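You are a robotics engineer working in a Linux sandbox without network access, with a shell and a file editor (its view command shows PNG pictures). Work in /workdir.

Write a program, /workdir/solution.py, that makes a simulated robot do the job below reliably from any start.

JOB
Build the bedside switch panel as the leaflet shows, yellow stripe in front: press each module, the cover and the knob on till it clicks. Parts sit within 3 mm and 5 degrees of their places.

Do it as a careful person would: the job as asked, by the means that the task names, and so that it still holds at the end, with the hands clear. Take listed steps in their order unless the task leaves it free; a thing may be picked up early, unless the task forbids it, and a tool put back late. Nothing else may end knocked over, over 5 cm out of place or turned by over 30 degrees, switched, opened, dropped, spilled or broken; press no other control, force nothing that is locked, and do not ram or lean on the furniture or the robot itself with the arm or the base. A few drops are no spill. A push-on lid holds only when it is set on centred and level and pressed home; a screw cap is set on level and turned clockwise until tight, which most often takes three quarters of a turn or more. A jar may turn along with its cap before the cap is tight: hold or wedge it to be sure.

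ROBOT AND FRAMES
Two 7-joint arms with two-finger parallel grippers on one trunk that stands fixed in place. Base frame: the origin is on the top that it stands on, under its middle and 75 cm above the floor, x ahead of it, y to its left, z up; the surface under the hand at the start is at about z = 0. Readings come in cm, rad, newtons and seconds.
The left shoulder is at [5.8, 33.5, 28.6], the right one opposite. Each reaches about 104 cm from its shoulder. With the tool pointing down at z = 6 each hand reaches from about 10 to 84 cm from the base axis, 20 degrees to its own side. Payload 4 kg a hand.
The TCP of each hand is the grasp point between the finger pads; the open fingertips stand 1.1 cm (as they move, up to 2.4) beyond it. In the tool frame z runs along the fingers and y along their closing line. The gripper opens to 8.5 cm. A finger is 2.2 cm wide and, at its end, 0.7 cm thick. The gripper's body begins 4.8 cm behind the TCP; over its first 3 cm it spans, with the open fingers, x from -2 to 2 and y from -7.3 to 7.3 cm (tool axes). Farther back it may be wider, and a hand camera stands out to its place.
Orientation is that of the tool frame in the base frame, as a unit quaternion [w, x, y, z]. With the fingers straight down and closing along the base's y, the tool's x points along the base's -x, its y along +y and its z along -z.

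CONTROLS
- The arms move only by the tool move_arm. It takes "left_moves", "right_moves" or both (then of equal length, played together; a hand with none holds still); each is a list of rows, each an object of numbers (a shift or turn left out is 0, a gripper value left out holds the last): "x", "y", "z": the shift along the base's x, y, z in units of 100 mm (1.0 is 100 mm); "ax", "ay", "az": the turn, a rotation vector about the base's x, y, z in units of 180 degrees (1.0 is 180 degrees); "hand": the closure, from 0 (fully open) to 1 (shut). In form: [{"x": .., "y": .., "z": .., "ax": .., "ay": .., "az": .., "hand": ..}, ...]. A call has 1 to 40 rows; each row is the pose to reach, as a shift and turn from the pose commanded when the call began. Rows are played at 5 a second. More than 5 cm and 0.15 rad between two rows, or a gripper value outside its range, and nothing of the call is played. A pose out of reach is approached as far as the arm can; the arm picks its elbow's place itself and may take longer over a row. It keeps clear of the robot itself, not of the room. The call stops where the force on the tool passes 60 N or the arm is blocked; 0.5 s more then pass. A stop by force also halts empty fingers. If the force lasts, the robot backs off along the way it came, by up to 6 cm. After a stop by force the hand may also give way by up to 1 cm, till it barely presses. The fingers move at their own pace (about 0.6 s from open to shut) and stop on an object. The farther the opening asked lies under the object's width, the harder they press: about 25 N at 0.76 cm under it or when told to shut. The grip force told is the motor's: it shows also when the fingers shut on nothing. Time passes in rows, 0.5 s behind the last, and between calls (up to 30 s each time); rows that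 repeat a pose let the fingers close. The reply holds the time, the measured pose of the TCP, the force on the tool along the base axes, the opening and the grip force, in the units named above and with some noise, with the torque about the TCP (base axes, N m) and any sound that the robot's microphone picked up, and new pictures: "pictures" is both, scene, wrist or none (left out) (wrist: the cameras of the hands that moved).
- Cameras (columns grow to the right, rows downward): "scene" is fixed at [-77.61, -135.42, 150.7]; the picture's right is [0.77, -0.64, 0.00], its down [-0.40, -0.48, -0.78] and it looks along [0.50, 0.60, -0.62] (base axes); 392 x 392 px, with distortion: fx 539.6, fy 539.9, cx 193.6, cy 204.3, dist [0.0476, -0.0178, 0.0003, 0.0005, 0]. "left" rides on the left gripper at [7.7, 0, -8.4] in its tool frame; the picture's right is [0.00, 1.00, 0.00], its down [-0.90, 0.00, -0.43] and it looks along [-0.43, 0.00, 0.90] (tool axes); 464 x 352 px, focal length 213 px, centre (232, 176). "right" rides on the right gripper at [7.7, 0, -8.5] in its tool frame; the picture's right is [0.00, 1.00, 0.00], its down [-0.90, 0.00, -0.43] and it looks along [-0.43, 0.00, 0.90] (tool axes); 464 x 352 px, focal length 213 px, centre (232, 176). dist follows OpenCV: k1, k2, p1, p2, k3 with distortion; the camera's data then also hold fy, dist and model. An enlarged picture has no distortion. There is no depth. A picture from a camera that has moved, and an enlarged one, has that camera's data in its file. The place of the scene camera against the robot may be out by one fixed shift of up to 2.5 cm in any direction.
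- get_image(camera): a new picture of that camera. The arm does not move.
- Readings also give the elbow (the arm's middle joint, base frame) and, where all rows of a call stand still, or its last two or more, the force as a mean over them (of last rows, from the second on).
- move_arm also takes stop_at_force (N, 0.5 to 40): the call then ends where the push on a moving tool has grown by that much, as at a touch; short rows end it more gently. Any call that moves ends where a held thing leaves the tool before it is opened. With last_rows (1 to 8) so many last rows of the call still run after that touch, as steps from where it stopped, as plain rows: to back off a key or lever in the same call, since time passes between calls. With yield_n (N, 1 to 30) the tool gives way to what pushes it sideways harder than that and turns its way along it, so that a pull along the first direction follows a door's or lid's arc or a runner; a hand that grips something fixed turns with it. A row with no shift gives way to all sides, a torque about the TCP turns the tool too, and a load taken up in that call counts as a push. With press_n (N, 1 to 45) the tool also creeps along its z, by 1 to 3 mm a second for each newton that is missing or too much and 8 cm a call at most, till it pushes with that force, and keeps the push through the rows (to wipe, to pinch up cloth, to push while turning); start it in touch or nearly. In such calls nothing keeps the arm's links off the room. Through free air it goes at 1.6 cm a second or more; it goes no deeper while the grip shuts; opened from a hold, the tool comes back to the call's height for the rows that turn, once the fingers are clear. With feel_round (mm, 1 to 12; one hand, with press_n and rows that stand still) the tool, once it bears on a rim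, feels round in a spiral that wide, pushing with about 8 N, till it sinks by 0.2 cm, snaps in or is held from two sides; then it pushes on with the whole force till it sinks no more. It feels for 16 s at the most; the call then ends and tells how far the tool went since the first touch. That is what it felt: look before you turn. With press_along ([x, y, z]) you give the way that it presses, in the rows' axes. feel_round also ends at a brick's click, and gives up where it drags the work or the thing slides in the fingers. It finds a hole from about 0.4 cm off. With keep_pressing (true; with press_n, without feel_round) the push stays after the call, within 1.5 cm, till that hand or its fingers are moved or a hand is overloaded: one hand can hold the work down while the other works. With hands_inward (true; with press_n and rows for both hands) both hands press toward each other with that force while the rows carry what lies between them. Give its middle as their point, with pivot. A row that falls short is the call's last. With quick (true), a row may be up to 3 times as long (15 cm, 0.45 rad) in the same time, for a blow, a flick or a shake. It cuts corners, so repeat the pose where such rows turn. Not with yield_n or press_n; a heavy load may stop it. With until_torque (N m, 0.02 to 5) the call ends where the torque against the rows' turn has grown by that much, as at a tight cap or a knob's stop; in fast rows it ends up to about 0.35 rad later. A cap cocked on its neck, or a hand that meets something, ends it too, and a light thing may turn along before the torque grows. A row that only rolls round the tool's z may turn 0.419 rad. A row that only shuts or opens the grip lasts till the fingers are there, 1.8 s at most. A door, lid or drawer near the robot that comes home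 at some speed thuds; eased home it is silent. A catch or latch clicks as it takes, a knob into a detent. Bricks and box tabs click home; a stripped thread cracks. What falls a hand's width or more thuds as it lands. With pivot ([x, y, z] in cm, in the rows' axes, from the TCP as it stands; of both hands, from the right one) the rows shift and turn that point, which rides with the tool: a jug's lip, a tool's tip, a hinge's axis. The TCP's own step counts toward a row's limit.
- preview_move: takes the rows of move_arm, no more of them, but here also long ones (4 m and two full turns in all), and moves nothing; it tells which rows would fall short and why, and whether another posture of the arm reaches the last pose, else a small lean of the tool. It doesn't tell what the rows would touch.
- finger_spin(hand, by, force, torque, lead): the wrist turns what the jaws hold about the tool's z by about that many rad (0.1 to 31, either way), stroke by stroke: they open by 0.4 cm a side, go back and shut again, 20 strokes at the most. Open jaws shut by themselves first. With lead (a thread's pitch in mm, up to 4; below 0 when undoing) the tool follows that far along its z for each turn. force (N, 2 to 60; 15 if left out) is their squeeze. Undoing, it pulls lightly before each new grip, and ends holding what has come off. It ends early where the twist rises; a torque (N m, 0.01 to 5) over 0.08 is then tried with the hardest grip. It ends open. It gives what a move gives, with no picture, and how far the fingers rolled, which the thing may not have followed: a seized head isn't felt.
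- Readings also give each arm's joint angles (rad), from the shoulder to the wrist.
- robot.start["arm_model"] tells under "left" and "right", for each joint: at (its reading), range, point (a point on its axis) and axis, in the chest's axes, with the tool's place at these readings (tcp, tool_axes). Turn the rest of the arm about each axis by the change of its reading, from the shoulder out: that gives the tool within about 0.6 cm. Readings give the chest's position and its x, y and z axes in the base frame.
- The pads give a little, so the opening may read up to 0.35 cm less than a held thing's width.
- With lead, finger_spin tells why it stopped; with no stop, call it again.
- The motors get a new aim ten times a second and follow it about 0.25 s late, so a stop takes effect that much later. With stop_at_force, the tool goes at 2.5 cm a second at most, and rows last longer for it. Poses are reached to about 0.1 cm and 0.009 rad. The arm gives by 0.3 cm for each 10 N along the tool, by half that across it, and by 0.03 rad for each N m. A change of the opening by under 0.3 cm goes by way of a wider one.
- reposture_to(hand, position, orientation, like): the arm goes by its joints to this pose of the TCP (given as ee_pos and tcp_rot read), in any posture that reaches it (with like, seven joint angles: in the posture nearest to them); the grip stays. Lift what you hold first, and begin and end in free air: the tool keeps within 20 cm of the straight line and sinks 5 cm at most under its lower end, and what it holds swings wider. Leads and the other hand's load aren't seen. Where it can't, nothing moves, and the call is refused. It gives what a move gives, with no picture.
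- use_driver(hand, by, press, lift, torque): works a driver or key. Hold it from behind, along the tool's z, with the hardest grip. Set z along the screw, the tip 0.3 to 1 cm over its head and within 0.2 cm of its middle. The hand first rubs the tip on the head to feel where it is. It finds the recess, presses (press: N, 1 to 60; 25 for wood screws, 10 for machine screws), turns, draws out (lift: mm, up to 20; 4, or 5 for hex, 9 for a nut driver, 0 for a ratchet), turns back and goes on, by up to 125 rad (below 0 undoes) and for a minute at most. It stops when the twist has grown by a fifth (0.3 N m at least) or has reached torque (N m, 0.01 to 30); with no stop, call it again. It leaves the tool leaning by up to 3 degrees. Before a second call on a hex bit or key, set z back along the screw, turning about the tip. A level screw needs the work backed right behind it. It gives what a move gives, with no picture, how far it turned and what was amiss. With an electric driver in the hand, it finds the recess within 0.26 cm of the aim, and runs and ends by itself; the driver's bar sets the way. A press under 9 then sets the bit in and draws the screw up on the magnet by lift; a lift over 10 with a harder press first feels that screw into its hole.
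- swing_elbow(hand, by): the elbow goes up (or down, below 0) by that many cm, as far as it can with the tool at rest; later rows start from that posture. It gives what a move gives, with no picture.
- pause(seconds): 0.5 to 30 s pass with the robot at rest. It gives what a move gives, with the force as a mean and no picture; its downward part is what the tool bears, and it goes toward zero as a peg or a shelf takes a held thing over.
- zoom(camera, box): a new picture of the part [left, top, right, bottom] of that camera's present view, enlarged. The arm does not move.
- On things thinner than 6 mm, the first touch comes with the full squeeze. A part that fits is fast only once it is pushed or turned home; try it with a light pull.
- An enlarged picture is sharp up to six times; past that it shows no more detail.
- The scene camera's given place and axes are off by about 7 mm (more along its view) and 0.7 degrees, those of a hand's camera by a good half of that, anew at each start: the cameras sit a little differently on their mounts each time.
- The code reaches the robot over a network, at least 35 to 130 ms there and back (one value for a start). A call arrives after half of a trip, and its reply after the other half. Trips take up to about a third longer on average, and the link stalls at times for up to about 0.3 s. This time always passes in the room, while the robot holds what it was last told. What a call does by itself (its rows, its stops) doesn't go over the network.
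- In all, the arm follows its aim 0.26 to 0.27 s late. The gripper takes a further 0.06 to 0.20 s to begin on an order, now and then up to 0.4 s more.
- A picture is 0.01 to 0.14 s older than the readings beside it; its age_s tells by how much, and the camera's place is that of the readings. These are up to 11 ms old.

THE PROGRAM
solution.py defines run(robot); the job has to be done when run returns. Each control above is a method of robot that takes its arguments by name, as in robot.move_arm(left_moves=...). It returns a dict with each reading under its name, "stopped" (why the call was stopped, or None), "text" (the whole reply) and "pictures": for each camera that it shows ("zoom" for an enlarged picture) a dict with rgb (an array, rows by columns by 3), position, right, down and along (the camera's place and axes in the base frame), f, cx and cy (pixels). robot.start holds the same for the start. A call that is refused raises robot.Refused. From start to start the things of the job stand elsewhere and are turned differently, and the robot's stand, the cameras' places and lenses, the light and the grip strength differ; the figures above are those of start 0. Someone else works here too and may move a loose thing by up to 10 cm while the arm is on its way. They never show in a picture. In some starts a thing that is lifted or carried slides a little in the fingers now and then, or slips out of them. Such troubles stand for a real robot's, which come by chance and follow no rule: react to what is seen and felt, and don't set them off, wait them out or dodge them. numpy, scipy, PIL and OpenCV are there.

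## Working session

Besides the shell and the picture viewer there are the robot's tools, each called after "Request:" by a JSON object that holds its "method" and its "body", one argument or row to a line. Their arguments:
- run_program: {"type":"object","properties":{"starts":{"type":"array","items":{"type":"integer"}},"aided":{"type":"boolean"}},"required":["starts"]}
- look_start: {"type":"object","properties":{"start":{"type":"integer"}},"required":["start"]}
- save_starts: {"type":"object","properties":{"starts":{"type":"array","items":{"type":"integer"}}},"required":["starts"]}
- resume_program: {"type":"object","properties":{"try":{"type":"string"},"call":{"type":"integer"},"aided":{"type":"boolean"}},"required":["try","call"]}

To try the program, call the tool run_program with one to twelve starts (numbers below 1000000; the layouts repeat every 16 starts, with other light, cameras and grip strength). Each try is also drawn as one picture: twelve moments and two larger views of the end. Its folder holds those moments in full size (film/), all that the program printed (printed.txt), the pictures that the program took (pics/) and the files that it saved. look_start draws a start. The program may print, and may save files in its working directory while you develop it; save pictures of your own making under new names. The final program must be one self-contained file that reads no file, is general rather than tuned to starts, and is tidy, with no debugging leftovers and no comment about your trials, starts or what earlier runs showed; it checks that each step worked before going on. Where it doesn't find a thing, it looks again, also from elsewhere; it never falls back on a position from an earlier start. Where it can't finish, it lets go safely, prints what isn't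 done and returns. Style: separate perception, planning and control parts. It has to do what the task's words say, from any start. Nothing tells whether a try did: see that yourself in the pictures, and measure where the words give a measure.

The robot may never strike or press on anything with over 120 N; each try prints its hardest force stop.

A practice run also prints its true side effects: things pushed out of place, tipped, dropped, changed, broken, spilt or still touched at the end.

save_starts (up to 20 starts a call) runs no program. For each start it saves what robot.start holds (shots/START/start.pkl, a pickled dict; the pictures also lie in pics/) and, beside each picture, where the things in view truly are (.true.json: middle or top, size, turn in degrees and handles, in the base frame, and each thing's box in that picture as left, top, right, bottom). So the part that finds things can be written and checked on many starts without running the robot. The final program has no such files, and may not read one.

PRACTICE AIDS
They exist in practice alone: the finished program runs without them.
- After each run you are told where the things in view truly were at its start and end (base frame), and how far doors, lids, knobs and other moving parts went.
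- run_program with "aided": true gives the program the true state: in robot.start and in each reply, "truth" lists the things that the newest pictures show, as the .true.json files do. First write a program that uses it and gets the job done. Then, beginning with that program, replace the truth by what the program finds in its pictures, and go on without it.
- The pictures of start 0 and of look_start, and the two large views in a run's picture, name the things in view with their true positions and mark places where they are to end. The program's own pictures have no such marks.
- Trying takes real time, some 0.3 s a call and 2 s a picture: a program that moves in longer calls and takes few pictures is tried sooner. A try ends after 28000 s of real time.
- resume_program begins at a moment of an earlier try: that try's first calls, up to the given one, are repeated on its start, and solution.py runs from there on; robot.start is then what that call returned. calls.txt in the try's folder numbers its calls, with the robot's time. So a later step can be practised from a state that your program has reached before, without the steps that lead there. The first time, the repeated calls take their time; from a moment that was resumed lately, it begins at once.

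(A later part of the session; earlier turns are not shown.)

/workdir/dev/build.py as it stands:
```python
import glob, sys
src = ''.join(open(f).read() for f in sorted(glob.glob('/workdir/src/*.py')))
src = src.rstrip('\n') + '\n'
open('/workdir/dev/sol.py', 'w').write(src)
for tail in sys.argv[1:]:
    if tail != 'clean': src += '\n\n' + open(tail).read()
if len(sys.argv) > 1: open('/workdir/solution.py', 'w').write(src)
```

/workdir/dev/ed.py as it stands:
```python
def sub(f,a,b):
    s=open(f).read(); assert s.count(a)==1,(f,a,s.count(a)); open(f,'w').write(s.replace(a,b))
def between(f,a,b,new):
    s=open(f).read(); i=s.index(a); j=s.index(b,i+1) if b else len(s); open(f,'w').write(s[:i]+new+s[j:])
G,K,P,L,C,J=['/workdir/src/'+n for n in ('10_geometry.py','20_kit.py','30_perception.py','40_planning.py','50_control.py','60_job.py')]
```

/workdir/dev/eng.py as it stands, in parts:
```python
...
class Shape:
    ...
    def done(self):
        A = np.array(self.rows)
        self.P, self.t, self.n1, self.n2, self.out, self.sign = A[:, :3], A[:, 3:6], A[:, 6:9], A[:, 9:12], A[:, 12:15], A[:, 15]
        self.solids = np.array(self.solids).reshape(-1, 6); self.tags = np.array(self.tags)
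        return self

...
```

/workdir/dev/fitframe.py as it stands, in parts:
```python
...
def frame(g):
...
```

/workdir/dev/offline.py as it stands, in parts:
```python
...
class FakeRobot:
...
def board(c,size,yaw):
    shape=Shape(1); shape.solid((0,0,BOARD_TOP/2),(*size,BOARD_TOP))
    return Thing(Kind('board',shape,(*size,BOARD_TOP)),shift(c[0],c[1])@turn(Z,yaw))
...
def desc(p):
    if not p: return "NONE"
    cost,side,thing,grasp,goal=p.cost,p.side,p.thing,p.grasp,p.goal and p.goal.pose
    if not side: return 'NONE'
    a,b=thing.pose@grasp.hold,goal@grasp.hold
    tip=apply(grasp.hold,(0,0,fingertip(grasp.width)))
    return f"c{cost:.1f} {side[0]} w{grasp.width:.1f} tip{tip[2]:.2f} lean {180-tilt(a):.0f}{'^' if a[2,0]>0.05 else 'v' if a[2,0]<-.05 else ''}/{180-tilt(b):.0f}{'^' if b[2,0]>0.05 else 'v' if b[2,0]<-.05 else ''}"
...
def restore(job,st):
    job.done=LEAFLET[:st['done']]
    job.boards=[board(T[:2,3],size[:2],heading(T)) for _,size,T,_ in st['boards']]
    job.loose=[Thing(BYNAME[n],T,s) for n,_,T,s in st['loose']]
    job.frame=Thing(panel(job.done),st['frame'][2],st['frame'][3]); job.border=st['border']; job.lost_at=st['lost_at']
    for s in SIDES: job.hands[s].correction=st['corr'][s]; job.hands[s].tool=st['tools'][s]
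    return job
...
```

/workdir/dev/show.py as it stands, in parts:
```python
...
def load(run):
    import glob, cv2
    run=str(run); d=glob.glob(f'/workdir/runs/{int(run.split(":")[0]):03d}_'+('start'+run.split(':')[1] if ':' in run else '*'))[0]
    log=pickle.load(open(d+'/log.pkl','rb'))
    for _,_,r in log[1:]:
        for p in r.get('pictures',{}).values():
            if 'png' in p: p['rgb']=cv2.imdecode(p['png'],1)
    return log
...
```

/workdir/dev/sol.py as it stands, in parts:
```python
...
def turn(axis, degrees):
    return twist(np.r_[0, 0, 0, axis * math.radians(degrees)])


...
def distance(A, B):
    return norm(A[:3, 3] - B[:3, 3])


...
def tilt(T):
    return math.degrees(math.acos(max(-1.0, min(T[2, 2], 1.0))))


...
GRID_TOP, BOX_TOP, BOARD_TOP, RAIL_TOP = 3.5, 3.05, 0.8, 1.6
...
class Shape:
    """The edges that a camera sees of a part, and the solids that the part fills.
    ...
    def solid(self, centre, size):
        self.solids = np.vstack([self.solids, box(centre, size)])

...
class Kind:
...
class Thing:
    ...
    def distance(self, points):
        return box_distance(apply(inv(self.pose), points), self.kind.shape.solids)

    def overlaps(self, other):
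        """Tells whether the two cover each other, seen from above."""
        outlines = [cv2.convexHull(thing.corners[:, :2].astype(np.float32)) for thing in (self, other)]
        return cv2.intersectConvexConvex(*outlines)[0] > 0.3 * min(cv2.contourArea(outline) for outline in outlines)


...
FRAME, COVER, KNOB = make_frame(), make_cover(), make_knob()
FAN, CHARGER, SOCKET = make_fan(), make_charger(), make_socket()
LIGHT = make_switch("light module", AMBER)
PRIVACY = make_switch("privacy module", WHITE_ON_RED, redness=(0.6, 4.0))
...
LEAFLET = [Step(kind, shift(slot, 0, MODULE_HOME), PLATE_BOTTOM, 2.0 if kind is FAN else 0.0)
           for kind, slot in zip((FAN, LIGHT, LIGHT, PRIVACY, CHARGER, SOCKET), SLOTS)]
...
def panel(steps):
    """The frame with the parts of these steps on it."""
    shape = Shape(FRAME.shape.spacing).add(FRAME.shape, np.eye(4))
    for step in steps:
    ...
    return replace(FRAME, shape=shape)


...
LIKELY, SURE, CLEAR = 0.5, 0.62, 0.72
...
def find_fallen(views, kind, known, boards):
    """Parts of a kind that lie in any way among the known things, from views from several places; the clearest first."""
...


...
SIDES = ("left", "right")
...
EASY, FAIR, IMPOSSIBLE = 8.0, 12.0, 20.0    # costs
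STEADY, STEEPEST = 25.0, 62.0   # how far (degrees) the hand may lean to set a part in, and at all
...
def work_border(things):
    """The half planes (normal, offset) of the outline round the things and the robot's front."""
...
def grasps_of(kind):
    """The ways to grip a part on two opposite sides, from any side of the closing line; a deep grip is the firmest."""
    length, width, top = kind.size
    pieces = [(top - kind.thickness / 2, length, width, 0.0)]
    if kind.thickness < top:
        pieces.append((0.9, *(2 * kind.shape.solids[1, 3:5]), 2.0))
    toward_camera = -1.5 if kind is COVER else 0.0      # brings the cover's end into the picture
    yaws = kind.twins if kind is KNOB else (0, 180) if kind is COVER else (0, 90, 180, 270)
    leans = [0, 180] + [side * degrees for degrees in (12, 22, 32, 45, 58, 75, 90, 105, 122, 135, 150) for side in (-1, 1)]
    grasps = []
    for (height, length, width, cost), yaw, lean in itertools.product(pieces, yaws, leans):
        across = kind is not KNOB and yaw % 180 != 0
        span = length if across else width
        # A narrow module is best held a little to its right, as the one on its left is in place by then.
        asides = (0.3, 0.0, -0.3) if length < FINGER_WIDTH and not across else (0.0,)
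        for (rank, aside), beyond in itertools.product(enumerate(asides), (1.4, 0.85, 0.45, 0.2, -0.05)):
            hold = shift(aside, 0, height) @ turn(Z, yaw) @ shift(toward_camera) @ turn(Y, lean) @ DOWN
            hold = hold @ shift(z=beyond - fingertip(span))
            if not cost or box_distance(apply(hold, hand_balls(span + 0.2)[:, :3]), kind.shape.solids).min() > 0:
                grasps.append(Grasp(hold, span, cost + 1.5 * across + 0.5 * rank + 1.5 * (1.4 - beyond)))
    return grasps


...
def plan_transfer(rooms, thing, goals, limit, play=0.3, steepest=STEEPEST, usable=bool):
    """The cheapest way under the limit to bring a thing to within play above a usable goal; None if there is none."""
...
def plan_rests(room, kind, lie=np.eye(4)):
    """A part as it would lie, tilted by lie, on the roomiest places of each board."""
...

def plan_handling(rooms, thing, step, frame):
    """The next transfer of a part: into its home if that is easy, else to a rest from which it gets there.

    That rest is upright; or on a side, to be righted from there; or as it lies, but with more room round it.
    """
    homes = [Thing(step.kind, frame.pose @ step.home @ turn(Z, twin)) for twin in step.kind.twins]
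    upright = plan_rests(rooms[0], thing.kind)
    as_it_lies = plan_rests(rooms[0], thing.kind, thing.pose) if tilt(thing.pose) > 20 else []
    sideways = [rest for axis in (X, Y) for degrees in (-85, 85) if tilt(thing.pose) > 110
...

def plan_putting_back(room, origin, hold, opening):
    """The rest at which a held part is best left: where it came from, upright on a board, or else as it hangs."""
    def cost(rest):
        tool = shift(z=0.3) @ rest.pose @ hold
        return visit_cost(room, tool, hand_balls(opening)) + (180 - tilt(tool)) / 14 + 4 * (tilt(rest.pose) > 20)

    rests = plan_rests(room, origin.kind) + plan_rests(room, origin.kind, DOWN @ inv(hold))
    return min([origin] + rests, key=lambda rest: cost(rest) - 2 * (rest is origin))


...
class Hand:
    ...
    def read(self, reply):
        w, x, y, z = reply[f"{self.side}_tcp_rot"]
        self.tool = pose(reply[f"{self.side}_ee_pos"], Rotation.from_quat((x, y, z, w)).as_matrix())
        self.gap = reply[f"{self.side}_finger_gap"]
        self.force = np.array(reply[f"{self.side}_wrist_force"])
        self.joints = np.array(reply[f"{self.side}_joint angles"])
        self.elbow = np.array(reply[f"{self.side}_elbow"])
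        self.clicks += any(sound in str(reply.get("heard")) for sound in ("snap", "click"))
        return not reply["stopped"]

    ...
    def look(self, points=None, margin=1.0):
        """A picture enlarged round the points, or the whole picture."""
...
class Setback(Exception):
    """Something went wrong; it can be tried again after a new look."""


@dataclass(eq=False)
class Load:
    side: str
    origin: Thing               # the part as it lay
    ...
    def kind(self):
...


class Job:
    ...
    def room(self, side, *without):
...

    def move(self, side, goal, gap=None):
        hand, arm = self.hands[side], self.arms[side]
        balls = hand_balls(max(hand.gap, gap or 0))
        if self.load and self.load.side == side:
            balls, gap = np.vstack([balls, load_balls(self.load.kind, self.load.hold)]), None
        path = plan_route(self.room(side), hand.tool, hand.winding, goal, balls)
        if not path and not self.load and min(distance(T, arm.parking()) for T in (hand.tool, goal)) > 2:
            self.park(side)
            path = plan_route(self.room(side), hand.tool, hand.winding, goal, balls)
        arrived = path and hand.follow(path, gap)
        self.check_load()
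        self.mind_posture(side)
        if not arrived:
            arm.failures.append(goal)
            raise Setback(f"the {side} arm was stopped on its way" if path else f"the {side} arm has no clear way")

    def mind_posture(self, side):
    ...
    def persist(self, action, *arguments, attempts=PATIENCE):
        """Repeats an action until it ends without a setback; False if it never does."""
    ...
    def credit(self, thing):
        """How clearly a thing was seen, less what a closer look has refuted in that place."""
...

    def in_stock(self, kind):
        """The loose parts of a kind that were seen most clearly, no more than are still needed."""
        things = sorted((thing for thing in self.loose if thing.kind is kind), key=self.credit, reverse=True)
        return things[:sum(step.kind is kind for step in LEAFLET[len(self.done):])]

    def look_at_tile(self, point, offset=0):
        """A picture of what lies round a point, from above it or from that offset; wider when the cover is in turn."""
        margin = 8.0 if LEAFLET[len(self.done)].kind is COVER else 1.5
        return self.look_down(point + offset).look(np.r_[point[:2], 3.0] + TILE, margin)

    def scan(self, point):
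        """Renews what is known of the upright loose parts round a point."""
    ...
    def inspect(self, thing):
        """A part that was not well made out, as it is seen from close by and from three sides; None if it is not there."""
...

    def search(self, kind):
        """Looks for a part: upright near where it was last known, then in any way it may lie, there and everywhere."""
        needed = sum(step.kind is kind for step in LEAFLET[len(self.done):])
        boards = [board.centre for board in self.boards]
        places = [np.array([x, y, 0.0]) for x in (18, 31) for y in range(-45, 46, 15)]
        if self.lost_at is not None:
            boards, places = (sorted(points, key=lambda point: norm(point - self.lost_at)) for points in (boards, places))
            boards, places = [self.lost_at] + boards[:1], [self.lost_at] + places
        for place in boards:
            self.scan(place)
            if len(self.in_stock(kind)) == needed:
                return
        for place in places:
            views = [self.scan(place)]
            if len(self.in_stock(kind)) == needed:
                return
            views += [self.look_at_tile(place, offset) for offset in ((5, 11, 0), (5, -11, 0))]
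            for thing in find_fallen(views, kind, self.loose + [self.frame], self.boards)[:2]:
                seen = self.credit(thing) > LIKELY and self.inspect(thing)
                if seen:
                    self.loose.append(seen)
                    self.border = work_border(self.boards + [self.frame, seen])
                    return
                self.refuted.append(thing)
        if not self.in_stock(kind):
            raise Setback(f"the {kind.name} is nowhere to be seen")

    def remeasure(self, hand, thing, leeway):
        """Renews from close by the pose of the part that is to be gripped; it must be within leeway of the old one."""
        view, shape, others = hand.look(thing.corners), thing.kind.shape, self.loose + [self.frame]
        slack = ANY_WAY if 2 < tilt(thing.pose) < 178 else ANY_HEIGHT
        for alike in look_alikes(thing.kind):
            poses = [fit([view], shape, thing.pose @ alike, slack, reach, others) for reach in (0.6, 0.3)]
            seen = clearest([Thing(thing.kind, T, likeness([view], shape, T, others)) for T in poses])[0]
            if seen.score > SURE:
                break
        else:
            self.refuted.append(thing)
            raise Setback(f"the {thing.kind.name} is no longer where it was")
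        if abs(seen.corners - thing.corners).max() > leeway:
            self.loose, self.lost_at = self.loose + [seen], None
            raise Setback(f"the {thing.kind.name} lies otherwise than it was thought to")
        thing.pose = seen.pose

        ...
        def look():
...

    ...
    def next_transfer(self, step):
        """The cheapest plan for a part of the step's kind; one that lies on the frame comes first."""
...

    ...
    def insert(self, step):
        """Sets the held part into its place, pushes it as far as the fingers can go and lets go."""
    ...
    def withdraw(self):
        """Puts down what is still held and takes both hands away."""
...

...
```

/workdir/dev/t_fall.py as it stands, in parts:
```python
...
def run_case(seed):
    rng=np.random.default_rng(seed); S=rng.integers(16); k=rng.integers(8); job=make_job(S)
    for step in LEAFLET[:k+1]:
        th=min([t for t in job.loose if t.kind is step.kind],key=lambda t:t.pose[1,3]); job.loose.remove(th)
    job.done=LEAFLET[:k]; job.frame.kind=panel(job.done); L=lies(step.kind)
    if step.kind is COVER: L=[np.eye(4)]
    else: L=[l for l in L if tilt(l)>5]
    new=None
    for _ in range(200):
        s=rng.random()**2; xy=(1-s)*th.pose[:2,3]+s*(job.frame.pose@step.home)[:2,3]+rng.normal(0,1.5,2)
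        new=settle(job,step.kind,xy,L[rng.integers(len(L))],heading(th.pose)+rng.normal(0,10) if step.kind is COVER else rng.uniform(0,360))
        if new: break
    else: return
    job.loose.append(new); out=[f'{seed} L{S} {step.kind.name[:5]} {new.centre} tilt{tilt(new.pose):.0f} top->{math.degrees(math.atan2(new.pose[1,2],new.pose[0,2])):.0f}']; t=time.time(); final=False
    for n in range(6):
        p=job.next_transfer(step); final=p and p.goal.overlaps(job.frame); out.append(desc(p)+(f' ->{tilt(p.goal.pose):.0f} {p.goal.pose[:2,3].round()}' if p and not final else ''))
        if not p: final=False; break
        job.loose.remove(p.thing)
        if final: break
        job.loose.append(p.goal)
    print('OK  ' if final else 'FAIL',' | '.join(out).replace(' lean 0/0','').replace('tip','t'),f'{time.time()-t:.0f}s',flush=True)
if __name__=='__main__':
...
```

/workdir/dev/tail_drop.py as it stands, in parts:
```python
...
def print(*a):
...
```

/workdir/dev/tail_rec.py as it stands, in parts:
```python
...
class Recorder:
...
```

```bash
cd /workdir/dev; export OMP_NUM_THREADS=1; python3 - <<'EOF'
s=open('t_fall.py').read()
s=s.replace("    else: L=[l for l in L if tilt(l)>5]\n","    else: L=[l for l in L if tilt(l)>(170 if seed>=1000 else 5)]\n    if seed>=1000 and step.kind is COVER: return\n")
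s=s.replace("        job.loose.append(p.goal)\n","        job.loose.append(getattr(p.goal,'settled',None) or p.goal)\n")
open('t_fall.py','w').write(s)
EOF
(timeout 560 python3 t_fall.py "range(1000,1024)" > o1.txt 2>&1 &) ; timeout 560 python3 t_fall.py "range(1024,1048)" > o2.txt 2>&1; while pgrep -f t_fall.py >/dev/null; do sleep 3; done; cat o1.txt o2.txt > base_up.txt; grep -c OK base_up.txt; grep FAIL base_up.txt | cut -c1-170; grep OK base_up.txt | head -8 | cut -c1-260
```

```text
38
FAIL 1022 L13 fan m [21.53  7.63  6.15] tilt180 top->-175 | NONE 14s
FAIL 1044 L4 fan m [19.21  3.99  6.15] tilt180 top->-79 | NONE 14s
OK   1000 L3 charg [30.79 27.93  2.45] tilt180 top->-170 | c11.5 l w1.9 t1.14 lean 58v/37^ ->85 [ 23. -17.] | c3.2 l w2.2 t2.75 lean 5v/5v ->85 [ 25. -19.] | c8.7 r w2.2 t2.43 lean 40v/45^ ->0 [27. 34.] | c4.4 r w4.5 t1.38 lean 12v/12v 7s
OK   1001 L14 charg [24.35 37.31  2.45] tilt180 top->27 | c8.1 r w1.9 t1.64 lean 30^/30^ ->180 [26. 29.] | c11.8 r w1.9 t1.22 lean 45v/50^ ->85 [26. 32.] | c5.3 r w2.2 t2.75 lean 5v/5v ->85 [27. 30.] | c7.4 r w2.2 t1.76 lean 40^/45v ->0 [ 20. -17.] | c6.4 l w2
OK   1002 L9 priva [31.24 24.63  2.73] tilt172 top->-147 | c9.4 r w2.2 t2.71 lean 37v/50^ ->85 [22. 23.] | c3.3 r w2.2 t2.75 lean 5v/5v ->85 [22. 26.] | c6.7 r w2.2 t1.76 lean 40v/45^ ->0 [21. 25.] | c2.4 r w4.5 t1.35 5s
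OK   1003 L4 light [22.68 13.91  2.73] tilt172 top->-179 | c6.4 r w2.2 t2.55 lean 12v/12v 4s
OK   1004 L11 fan m [22.34 31.82  3.45] tilt180 top->-137 | c1.0 r w4.5 t4.15 ->180 [21. 30.] | c11.9 r w4.4 t2.71 lean 45^/50v ->85 [20. 28.] | c4.1 r w4.4 t2.75 lean 5v/5v ->85 [22. 31.] | c8.3 r w4.4 t1.76 lean 40v/45^ ->0 [21. 30.] | c2.3 r w4.5 t1.35 6s
OK   1005 L6 fan m [20.03 10.4   6.15] tilt180 top->-102 | c14.4 r w4.4 t3.74 lean 45v/50^ ->85 [17. 18.] | c6.6 r w4.1 t0.90 lean 5^/5^ ->85 [15. 21.] | c7.8 r w4.4 t2.15 lean 40^/45v ->0 [16. 20.] | c3.0 r w4.5 t1.35 16s
OK   1006 L8 light [22.88 27.66  2.73] tilt172 top->-162 | c10.6 r w3.8 t1.14 lean 58^/37v ->85 [22. 27.] | c2.7 r w4.5 t2.75 lean 5v/5v ->85 [22. 30.] | c6.5 r w4.5 t2.43 lean 40v/45^ ->0 [21. 29.] | c3.5 r w4.5 t1.35 10s
OK   1007 L0 fan m [21.11 24.93  3.45] tilt180 top->-69 | c17.0 r w4.5 t3.35 lean 45^/50v ->85 [19. 20.] | c1.4 r w4.5 t2.75 lean 5v/5v ->85 [20. 21.] | c4.9 r w4.5 t1.76 lean 40v/45^ ->0 [21. 20.] | c2.6 r w4.5 t1.35 15s
```

```bash
cd /workdir/dev; export OMP_NUM_THREADS=1; cat > /tmp/e5.py <<'EOF'
import sys; sys.path.insert(0,'/workdir/dev')
from ed import *
sub(L,'''    leans = [0, 180] + [side * degrees for degrees in (12, 22, 32, 45, 58, 75, 90, 105, 122, 135, 150) for side in (-1, 1)]
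''','''    leans = (12, 22, 32, 45, 58, 75, 90, 105, 122, 135, 148, 158, 168)
    leans = [0, 180] + [side * degrees for degrees in leans for side in (-1, 1)]
''')
between(L,'def plan_handling(','def plan_putting_back(','''def plan_topples(room, kind):
    """Rests at which an overturned part is tipped well past its balance, each with how it then settles on a side."""
    topples = {}
    for (axis, base), side in itertools.product(((X, kind.size[1]), (Y, kind.size[0])), (-1, 1)):
        balance = 180 - math.degrees(math.atan2(base, 0.92 * kind.size[2]))
        topples.update(zip(*(plan_rests(room, kind, turn(axis, side * degrees)) for degrees in (balance - 20, 85))))
    return topples


def plan_handling(rooms, thing, step, frame):
    """The next transfer of a part: into its home if that is easy, else to a rest from which it gets there.

    That rest is upright; or on a side, to be righted from there; or as it lies, but with more room round it.
    """
    homes = [Thing(step.kind, frame.pose @ step.home @ turn(Z, twin)) for twin in step.kind.twins]
    upright = plan_rests(rooms[0], thing.kind)
    topples = plan_topples(rooms[0], thing.kind) if tilt(thing.pose) > 125 else {}
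    as_it_lies = plan_rests(rooms[0], thing.kind, thing.pose) if tilt(thing.pose) > 20 else []

    @functools.cache
    def mounting(thing, limit=EASY):
        return plan_transfer(rooms, thing, homes, limit, step.entry - 0.7, STEADY)

    @functools.cache
    def righting(thing, limit=FAIR):
        return plan_transfer(rooms, thing, upright, limit, usable=mounting)

    @functools.cache
    def toppling(thing, limit=FAIR):
        plan = plan_transfer(rooms, thing, list(topples), limit)
        return plan and (plan_transfer(rooms, thing, list(topples), min(plan.cost + 4, IMPOSSIBLE),
                                       usable=lambda rest: righting(topples[rest])) or plan)

    def freeing(thing, limit):
        return plan_transfer(rooms, thing, as_it_lies, limit, usable=lambda rest: righting(rest) or toppling(rest))

    def shifting(thing, limit):
        return plan_transfer(rooms, thing, as_it_lies, limit, usable=lambda rest: distance(rest.pose, thing.pose) > 5)

    ways = [(mounting, EASY), (righting, EASY), (mounting, FAIR), (righting, FAIR), (toppling, FAIR), (freeing, FAIR)]
    ways += [(way, IMPOSSIBLE) for way in (mounting, righting, toppling, freeing, shifting)]
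    return next(filter(None, (way(thing, limit) for way, limit in ways)), None)


''')
between(J,'    def search(self, kind):','    def remeasure(','''    def find_lying(self, kind, place):
        """Looks round a place for a part that lies in any way; tells whether it is in stock then."""
        views = [self.scan(place)]
        if self.has_all(kind):
            return True
        views += [self.look_at_tile(place, offset) for offset in ((5, 11, 0), (5, -11, 0))]
        for thing in find_fallen(views, kind, self.loose + [self.frame], self.boards)[:2]:
            seen = self.credit(thing) > LIKELY and self.inspect(thing)
            if seen:
                self.loose.append(seen)
                self.border = work_border(self.boards + [self.frame, seen])
                return True
            self.refuted.append(thing)
        return False

    def search(self, kind):
        """Looks for a part: upright near where it was last known, then in any way, there and everywhere."""
        boards = [board.centre for board in self.boards]
        places = [np.array([x, y, 0.0]) for x in (18, 31) for y in range(-45, 46, 15)]
        if self.lost_at is not None:
            boards, places = (sorted(spots, key=lambda spot: norm(spot - self.lost_at)) for spots in (boards, places))
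            boards, places = [self.lost_at] + boards[:1], [self.lost_at] + places
        for place in boards:
            self.scan(place)
            if self.has_all(kind):
                return
        for place in places:
            with contextlib.suppress(NoWay):
                if self.find_lying(kind, place):
                    return
        if not self.in_stock(kind):
            raise Setback(f"the {kind.name} is nowhere to be seen")

''')
between(J,'    def in_stock(self, kind):','    def look_at_tile(','''    def needed(self, kind):
        return sum(step.kind is kind for step in LEAFLET[len(self.done):])

    def in_stock(self, kind):
        """The loose parts of a kind that were seen most clearly, no more than are still needed."""
        things = sorted((thing for thing in self.loose if thing.kind is kind), key=self.credit, reverse=True)
        return things[:self.needed(kind)]

    def has_all(self, kind):
        return len(self.in_stock(kind)) == self.needed(kind)

''')
sub(J,'''    """Something went wrong; it can be tried again after a new look."""
''','''    """Something went wrong; it can be tried again after a new look."""


class NoWay(Setback):
    """No clear way was found for an arm."""
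''')
sub(J,'''            raise Setback(f"the {side} arm was stopped on its way" if path else f"the {side} arm has no clear way")
''','''            raise Setback(f"the {side} arm was stopped on its way") if path else NoWay(f"the {side} arm has no way")
''')
sub(C,'''        self.force = np.array(reply[f"{self.side}_wrist_force"])
''','')
EOF
python3 /tmp/e5.py; python3 build.py; cat > v.py <<'EOF'
from offline import *
run='22:5009'; log=show.load(run); job=restore(Job(FakeRobot(log[0][2])),[st for k,nm,st in pickle.load(open('/workdir/runs/022_start5009/states.pkl','rb')) if k==191 and nm=='next_transfer'][0])
step=LEAFLET[4]
for n in range(6):
    t=time.time(); p=job.next_transfer(step); print(desc(p), p and (p.goal.centre, round(tilt(p.goal.pose))), round(time.time()-t))
    if not p or p.goal.overlaps(job.frame): break
    job.loose.remove(p.thing); tp=plan_topples(job.room('left'),step.kind)
    job.loose.append(next((b for a,b in tp.items() if np.allclose(a.pose,p.goal.pose)),p.goal))
EOF
python3 v.py; sed -i "s/job.loose.append(getattr(p.goal,'settled',None) or p.goal)/job.loose.append(next((b for a,b in plan_topples(job.room('left'),step.kind).items() if np.allclose(a.pose,p.goal.pose)),p.goal))/" t_fall.py; grep -n "no clear way\|\.force" ../src/*; grep "SETBACK the right arm" -B1 ../runs/022_start5009/notes.txt | head -2; sed -n 368,375p ../runs/022_start5009/calls.txt | cut -c1-150
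```

```text
c6.6 r w4.5 tip2.70 lean 12^/44v (array([26.67, 32.67,  2.63]), 124) 9
c3.2 r w4.5 tip2.75 lean 5^/5^ (array([25.67, 27.67,  1.89]), 85) 4
c9.3 l w4.5 tip2.15 lean 40v/45^ (array([ 19.67, -18.33,   2.45]), 0) 1
c3.6 l w4.5 tip1.90 lean 0/0 (array([19.59,  5.35,  2.95]), 0) 1
[353]   inspect charg@[25.62, -24.24, 3.72],90,163,s0.52 -> no
[373] SETBACK the right arm has no clear way
368 1165.4 s move_arm
369 1165.5 s zoom
370 1176.2 s move_arm
371 1177.0 s move_arm
372 1177.2 s zoom
373 1180.4 s move_arm
374 1183.8 s move_arm
375 1183.9 s zoom
```

```bash
cd /workdir/dev; export OMP_NUM_THREADS=1; (timeout 560 python3 t_fall.py "list(range(1000,1024))+[4,29]" > o1.txt 2>&1 &) ; timeout 560 python3 t_fall.py "list(range(1024,1048))+[31,34,46]" > o2.txt 2>&1; while pgrep -f t_fall.py >/dev/null; do sleep 3; done; cat o1.txt o2.txt > new_up.txt; grep -c OK new_up.txt; grep -v OK new_up.txt | cut -c1-200; for f in base_up.txt new_up.txt; do grep "OK   10" $f | awk -F'|' '{n+=NF-1; for(i=2;i<=NF;i++){split($i,a," "); c=substr(a[1],2)+0; if(c>12)h++}} END {print NR, "cases; transfers", n, "costly", h}'; done
cat > tail_resume.py <<'EOF'
# development only: goes on from a recorded state
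_RUN, _CALL = '/workdir/runs/022_start5009', 170
def _resumed(self):
    st = [s for k, nm, s in pickle.load(open(_RUN + '/states.pkl', 'rb')) if k == _CALL][0]
    names = {k.name: k for k in (FAN, LIGHT, PRIVACY, CHARGER, SOCKET, COVER, KNOB)}
    self.done = LEAFLET[:st['done']]
    for _, size, T, _s in st['boards']:
        shape = Shape(1); shape.solid((0, 0, BOARD_TOP / 2), size); self.boards.append(Thing(Kind('board', shape, size), T))
    self.loose = [Thing(names[n], T, s) for n, _, T, s in st['loose']]
    self.frame = Thing(panel(self.done), st['frame'][2], st['frame'][3]); self.border = st['border']; self.lost_at = st['lost_at']
    for s in SIDES:
        self.hands[s].correction = st['corr'][s]; self.hands[s].read(self.robot._r.start)
    for step in LEAFLET[len(self.done):]:
        if not self.persist(self.mount, step, self.clicks, attempts=5): break
        self.done.append(step); self.frame.kind = panel(self.done); self.lost_at = None
    self.withdraw(); print('done', len(self.done))
Job.run = _resumed
_init = Recorder.__init__
def _init2(self, robot):
    _init(self, robot); self.start = pickle.load(open(_RUN + '/log.pkl', 'rb'))[0][2]; self.log[0] = ('start', {}, self.start)
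Recorder.__init__ = _init2
EOF
python3 build.py tail_rec.py tail_resume.py; sed -n 168,172p ../runs/022_start5009/calls.txt
```

```text
42
FAIL 4 L11 knob [19.87 -3.64  1.18] tilt90 top->46 | NONE 2s
FAIL 29 L14 fan m [17.78 27.84  3.45] tilt180 top->7 | c2.8 r w4.5 t3.58 lean 12v/12v ->180 [16. 30.] | c6.0 r w4.5 t3.47 lean 32v/44^ ->104 [17. 29.] | c3.8 r w4.5 t3.11 lean 20v/20v ->85 [18. 33.] |
FAIL 34 L1 fan m [19.26 18.29  5.68] tilt86 top->133 | c2.1 r w4.5 t3.11 lean 19v/19v ->86 [17. 27.] | c3.2 r w4.5 t3.11 lean 19v/19v ->86 [18. 32.] | c3.3 r w4.5 t3.11 lean 19v/19v ->86 [17. 27.] | c
38 cases; transfers 147 costly 5
40 cases; transfers 125 costly 
168 383.9 s zoom
169 385.8 s move_arm
170 389.7 s move_arm
171 393.5 s move_arm
172 393.6 s zoom
```

```bash
cd /workdir/dev; export OMP_NUM_THREADS=1; cat > /tmp/e6.py <<'EOF'
import sys; sys.path.insert(0,'/workdir/dev')
from ed import *
sub(L,'''        return plan_transfer(rooms, thing, as_it_lies, limit, usable=lambda rest: righting(rest) or toppling(rest))
''','''        return plan_transfer(rooms, thing, as_it_lies, limit,
                             usable=lambda rest: righting(rest, limit) or toppling(rest, limit))
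''')
EOF
python3 /tmp/e6.py; python3 build.py tail_rec.py tail_resume.py; timeout 500 python3 t_fall.py "[29,34]" | cut -c1-420
```

```text
FAIL 29 L14 fan m [17.78 27.84  3.45] tilt180 top->7 | c2.8 r w4.5 t3.58 lean 12v/12v ->180 [16. 30.] | c6.0 r w4.5 t3.47 lean 32v/44^ ->104 [17. 29.] | c3.8 r w4.5 t3.11 lean 20v/20v ->85 [18. 33.] | c3.9 r w4.5 t3.11 lean 20v/20v ->85 [17. 28.] | c3.8 r w4.5 t3.11 lean 20v/20v ->85 [18. 33.] | c3.9 r w4.5 t3.11 lean 20v/20v ->85 [17. 28.] 16s
FAIL 34 L1 fan m [19.26 18.29  5.68] tilt86 top->133 | c2.1 r w4.5 t3.11 lean 19v/19v ->86 [17. 27.] | c3.2 r w4.5 t3.11 lean 19v/19v ->86 [18. 32.] | c3.3 r w4.5 t3.11 lean 19v/19v ->86 [17. 27.] | c3.2 r w4.5 t3.11 lean 19v/19v ->86 [18. 32.] | c3.3 r w4.5 t3.11 lean 19v/19v ->86 [17. 27.] | c3.2 r w4.5 t3.11 lean 19v/19v ->86 [18. 32.] 16s
```

Request:
{"method": "resume_program", "body": {
  "try": "022_start5009",
  "call": 170
}}

```text
start 5009: the program ran to its end; ended at 846 s after 196 calls; force stops 0; side effects: none; picture: runs/023_start5009/film.png
truly, at the start (base frame, cm): switch frame middle [19.2, 8.8, 1.8], turned -85.0 degrees; fan module middle [18.1, 32.9, 3.0], turned -166.0 degrees; light module middle [26.0, 29.0, 2.6], turned -90.0 degrees; light module middle [17.0, 42.0, 2.6], turned -90.0 degrees; privacy module middle [26.0, 42.0, 2.6], turned -90.0 degrees; charger module middle [26.0, 35.5, 2.5], turned -90.0 degrees; three pin module middle [17.0, -12.0, 2.5], turned -90.0 degrees; fan knob middle [17.0, -22.0, 1.6], turned -90.0 degrees; cover plate middle [26.0, -17.0, 2.1], turned -90.0 degrees; kettle lid middle [43.4, 38.6, 19.2], turned to -0.0 degrees (shut 0.0, open 80.0); kettle switch middle [42.8, 28.4, 19.7], turned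 to 0.0 degrees (shut 0.0, open 14.0); spray trigger middle [41.9, 70.3, 16.7], turned to -0.0 degrees (shut 0.0, open 20.0); kettle middle [43.2, 35.8, 10.8], turned -93.0 degrees; switch panel leaflet middle [44.3, -17.4, 13.3], turned -92.0 degrees; glass middle [35.5, 54.4, 5.0], turned -70.0 degrees; kettle plug middle [62.9, 50.9, 7.0], turned -90.0 degrees
truly, at the end (base frame, cm): switch frame middle [19.2, 8.8, 1.8], turned -85.0 degrees; fan module middle [18.6, 15.5, 3.5], turned -85.0 degrees; light module middle [18.9, 12.2, 3.1], turned -84.0 degrees; light module middle [19.1, 9.9, 3.1], turned -84.0 degrees; privacy module middle [19.3, 7.7, 3.2], turned -84.0 degrees; charger module middle [19.5, 5.5, 3.0], turned 95.0 degrees; three pin module middle [19.8, 2.1, 3.0], turned -85.0 degrees; fan knob middle [18.6, 15.5, 5.4], turned -85.0 degrees; cover plate middle [19.2, 8.8, 4.0], turned -85.0 degrees; kettle lid middle [43.4, 38.6, 19.2], turned to -0.0 degrees (shut 0.0, open 80.0); lid middle [48.5, -52.0, 21.0], turned -80.0 degrees; kettle switch middle [42.8, 28.4, 19.7], turned to 0.0 degrees (shut 0.0, open 14.0); lid middle [48.0, -63.0, 21.0], turned -110.0 degrees; kettle middle [43.2, 35.8, 10.8], turned -93.0 degrees; still water bottle middle [48.5, -52.0, 10.7], turned -80.0 degrees; spray trigger middle [41.9, 70.3, 16.7], turned to -0.0 degrees (shut 0.0, open 20.0)
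truly, parts that move: kettle lid turns from 0 (shut) to 80 (open) degrees: -0 at the start, -0 to -0 on the way, -0 at the end; kettle switch turns from 0 (shut) to 14 (open) degrees: 0 at the start, 0 to 0 on the way, 0 at the end; spray trigger turns from 0 (shut) to 20 (open) degrees: -0 at the start, -0 to -0 on the way, -0 at the end; middle desk drawer slides from 0 (shut) to 350 (open) mm: 0 at the start, 0 to 0 on the way, 0 at the end; left desk drawer slides from 0 (shut) to 350 (open) mm: 0 at the start, 0 to 0 on the way, 0 at the end
Setback: the knob does not go in.
done 8
calls 197 pictures 63 cpu 96
```

```bash
cd /workdir; wc -l src/*.py; cat dev/build.py; awk 'length>120{print FILENAME": "FNR": "length}' src/*.py
```

```text
  108 src/10_geometry.py
  296 src/20_kit.py
  461 src/30_perception.py
  345 src/40_planning.py
   92 src/50_control.py
  499 src/60_job.py
 1801 total
import glob, sys
src = ''.join(open(f).read() for f in sorted(glob.glob('/workdir/src/*.py')))
src = src.rstrip('\n') + '\n'
open('/workdir/dev/sol.py', 'w').write(src)
for tail in sys.argv[1:]:
    if tail != 'clean': src += '\n\n' + open(tail).read()
if len(sys.argv) > 1: open('/workdir/solution.py', 'w').write(src)
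src/30_perception.py: 123: 121
src/30_perception.py: 142: 122
src/30_perception.py: 326: 123
src/30_perception.py: 347: 123
src/30_perception.py: 389: 121
src/30_perception.py: 398: 126
src/30_perception.py: 444: 122
src/40_planning.py: 7: 128
src/40_planning.py: 34: 123
src/40_planning.py: 47: 123
src/40_planning.py: 72: 121
src/40_planning.py: 85: 123
src/40_planning.py: 110: 123
src/40_planning.py: 145: 124
src/40_planning.py: 321: 129
src/40_planning.py: 343: 125
src/60_job.py: 166: 128
src/60_job.py: 189: 121
src/60_job.py: 195: 123
src/60_job.py: 277: 124
src/60_job.py: 306: 129
src/60_job.py: 323: 124
src/60_job.py: 363: 121
src/60_job.py: 391: 124
```

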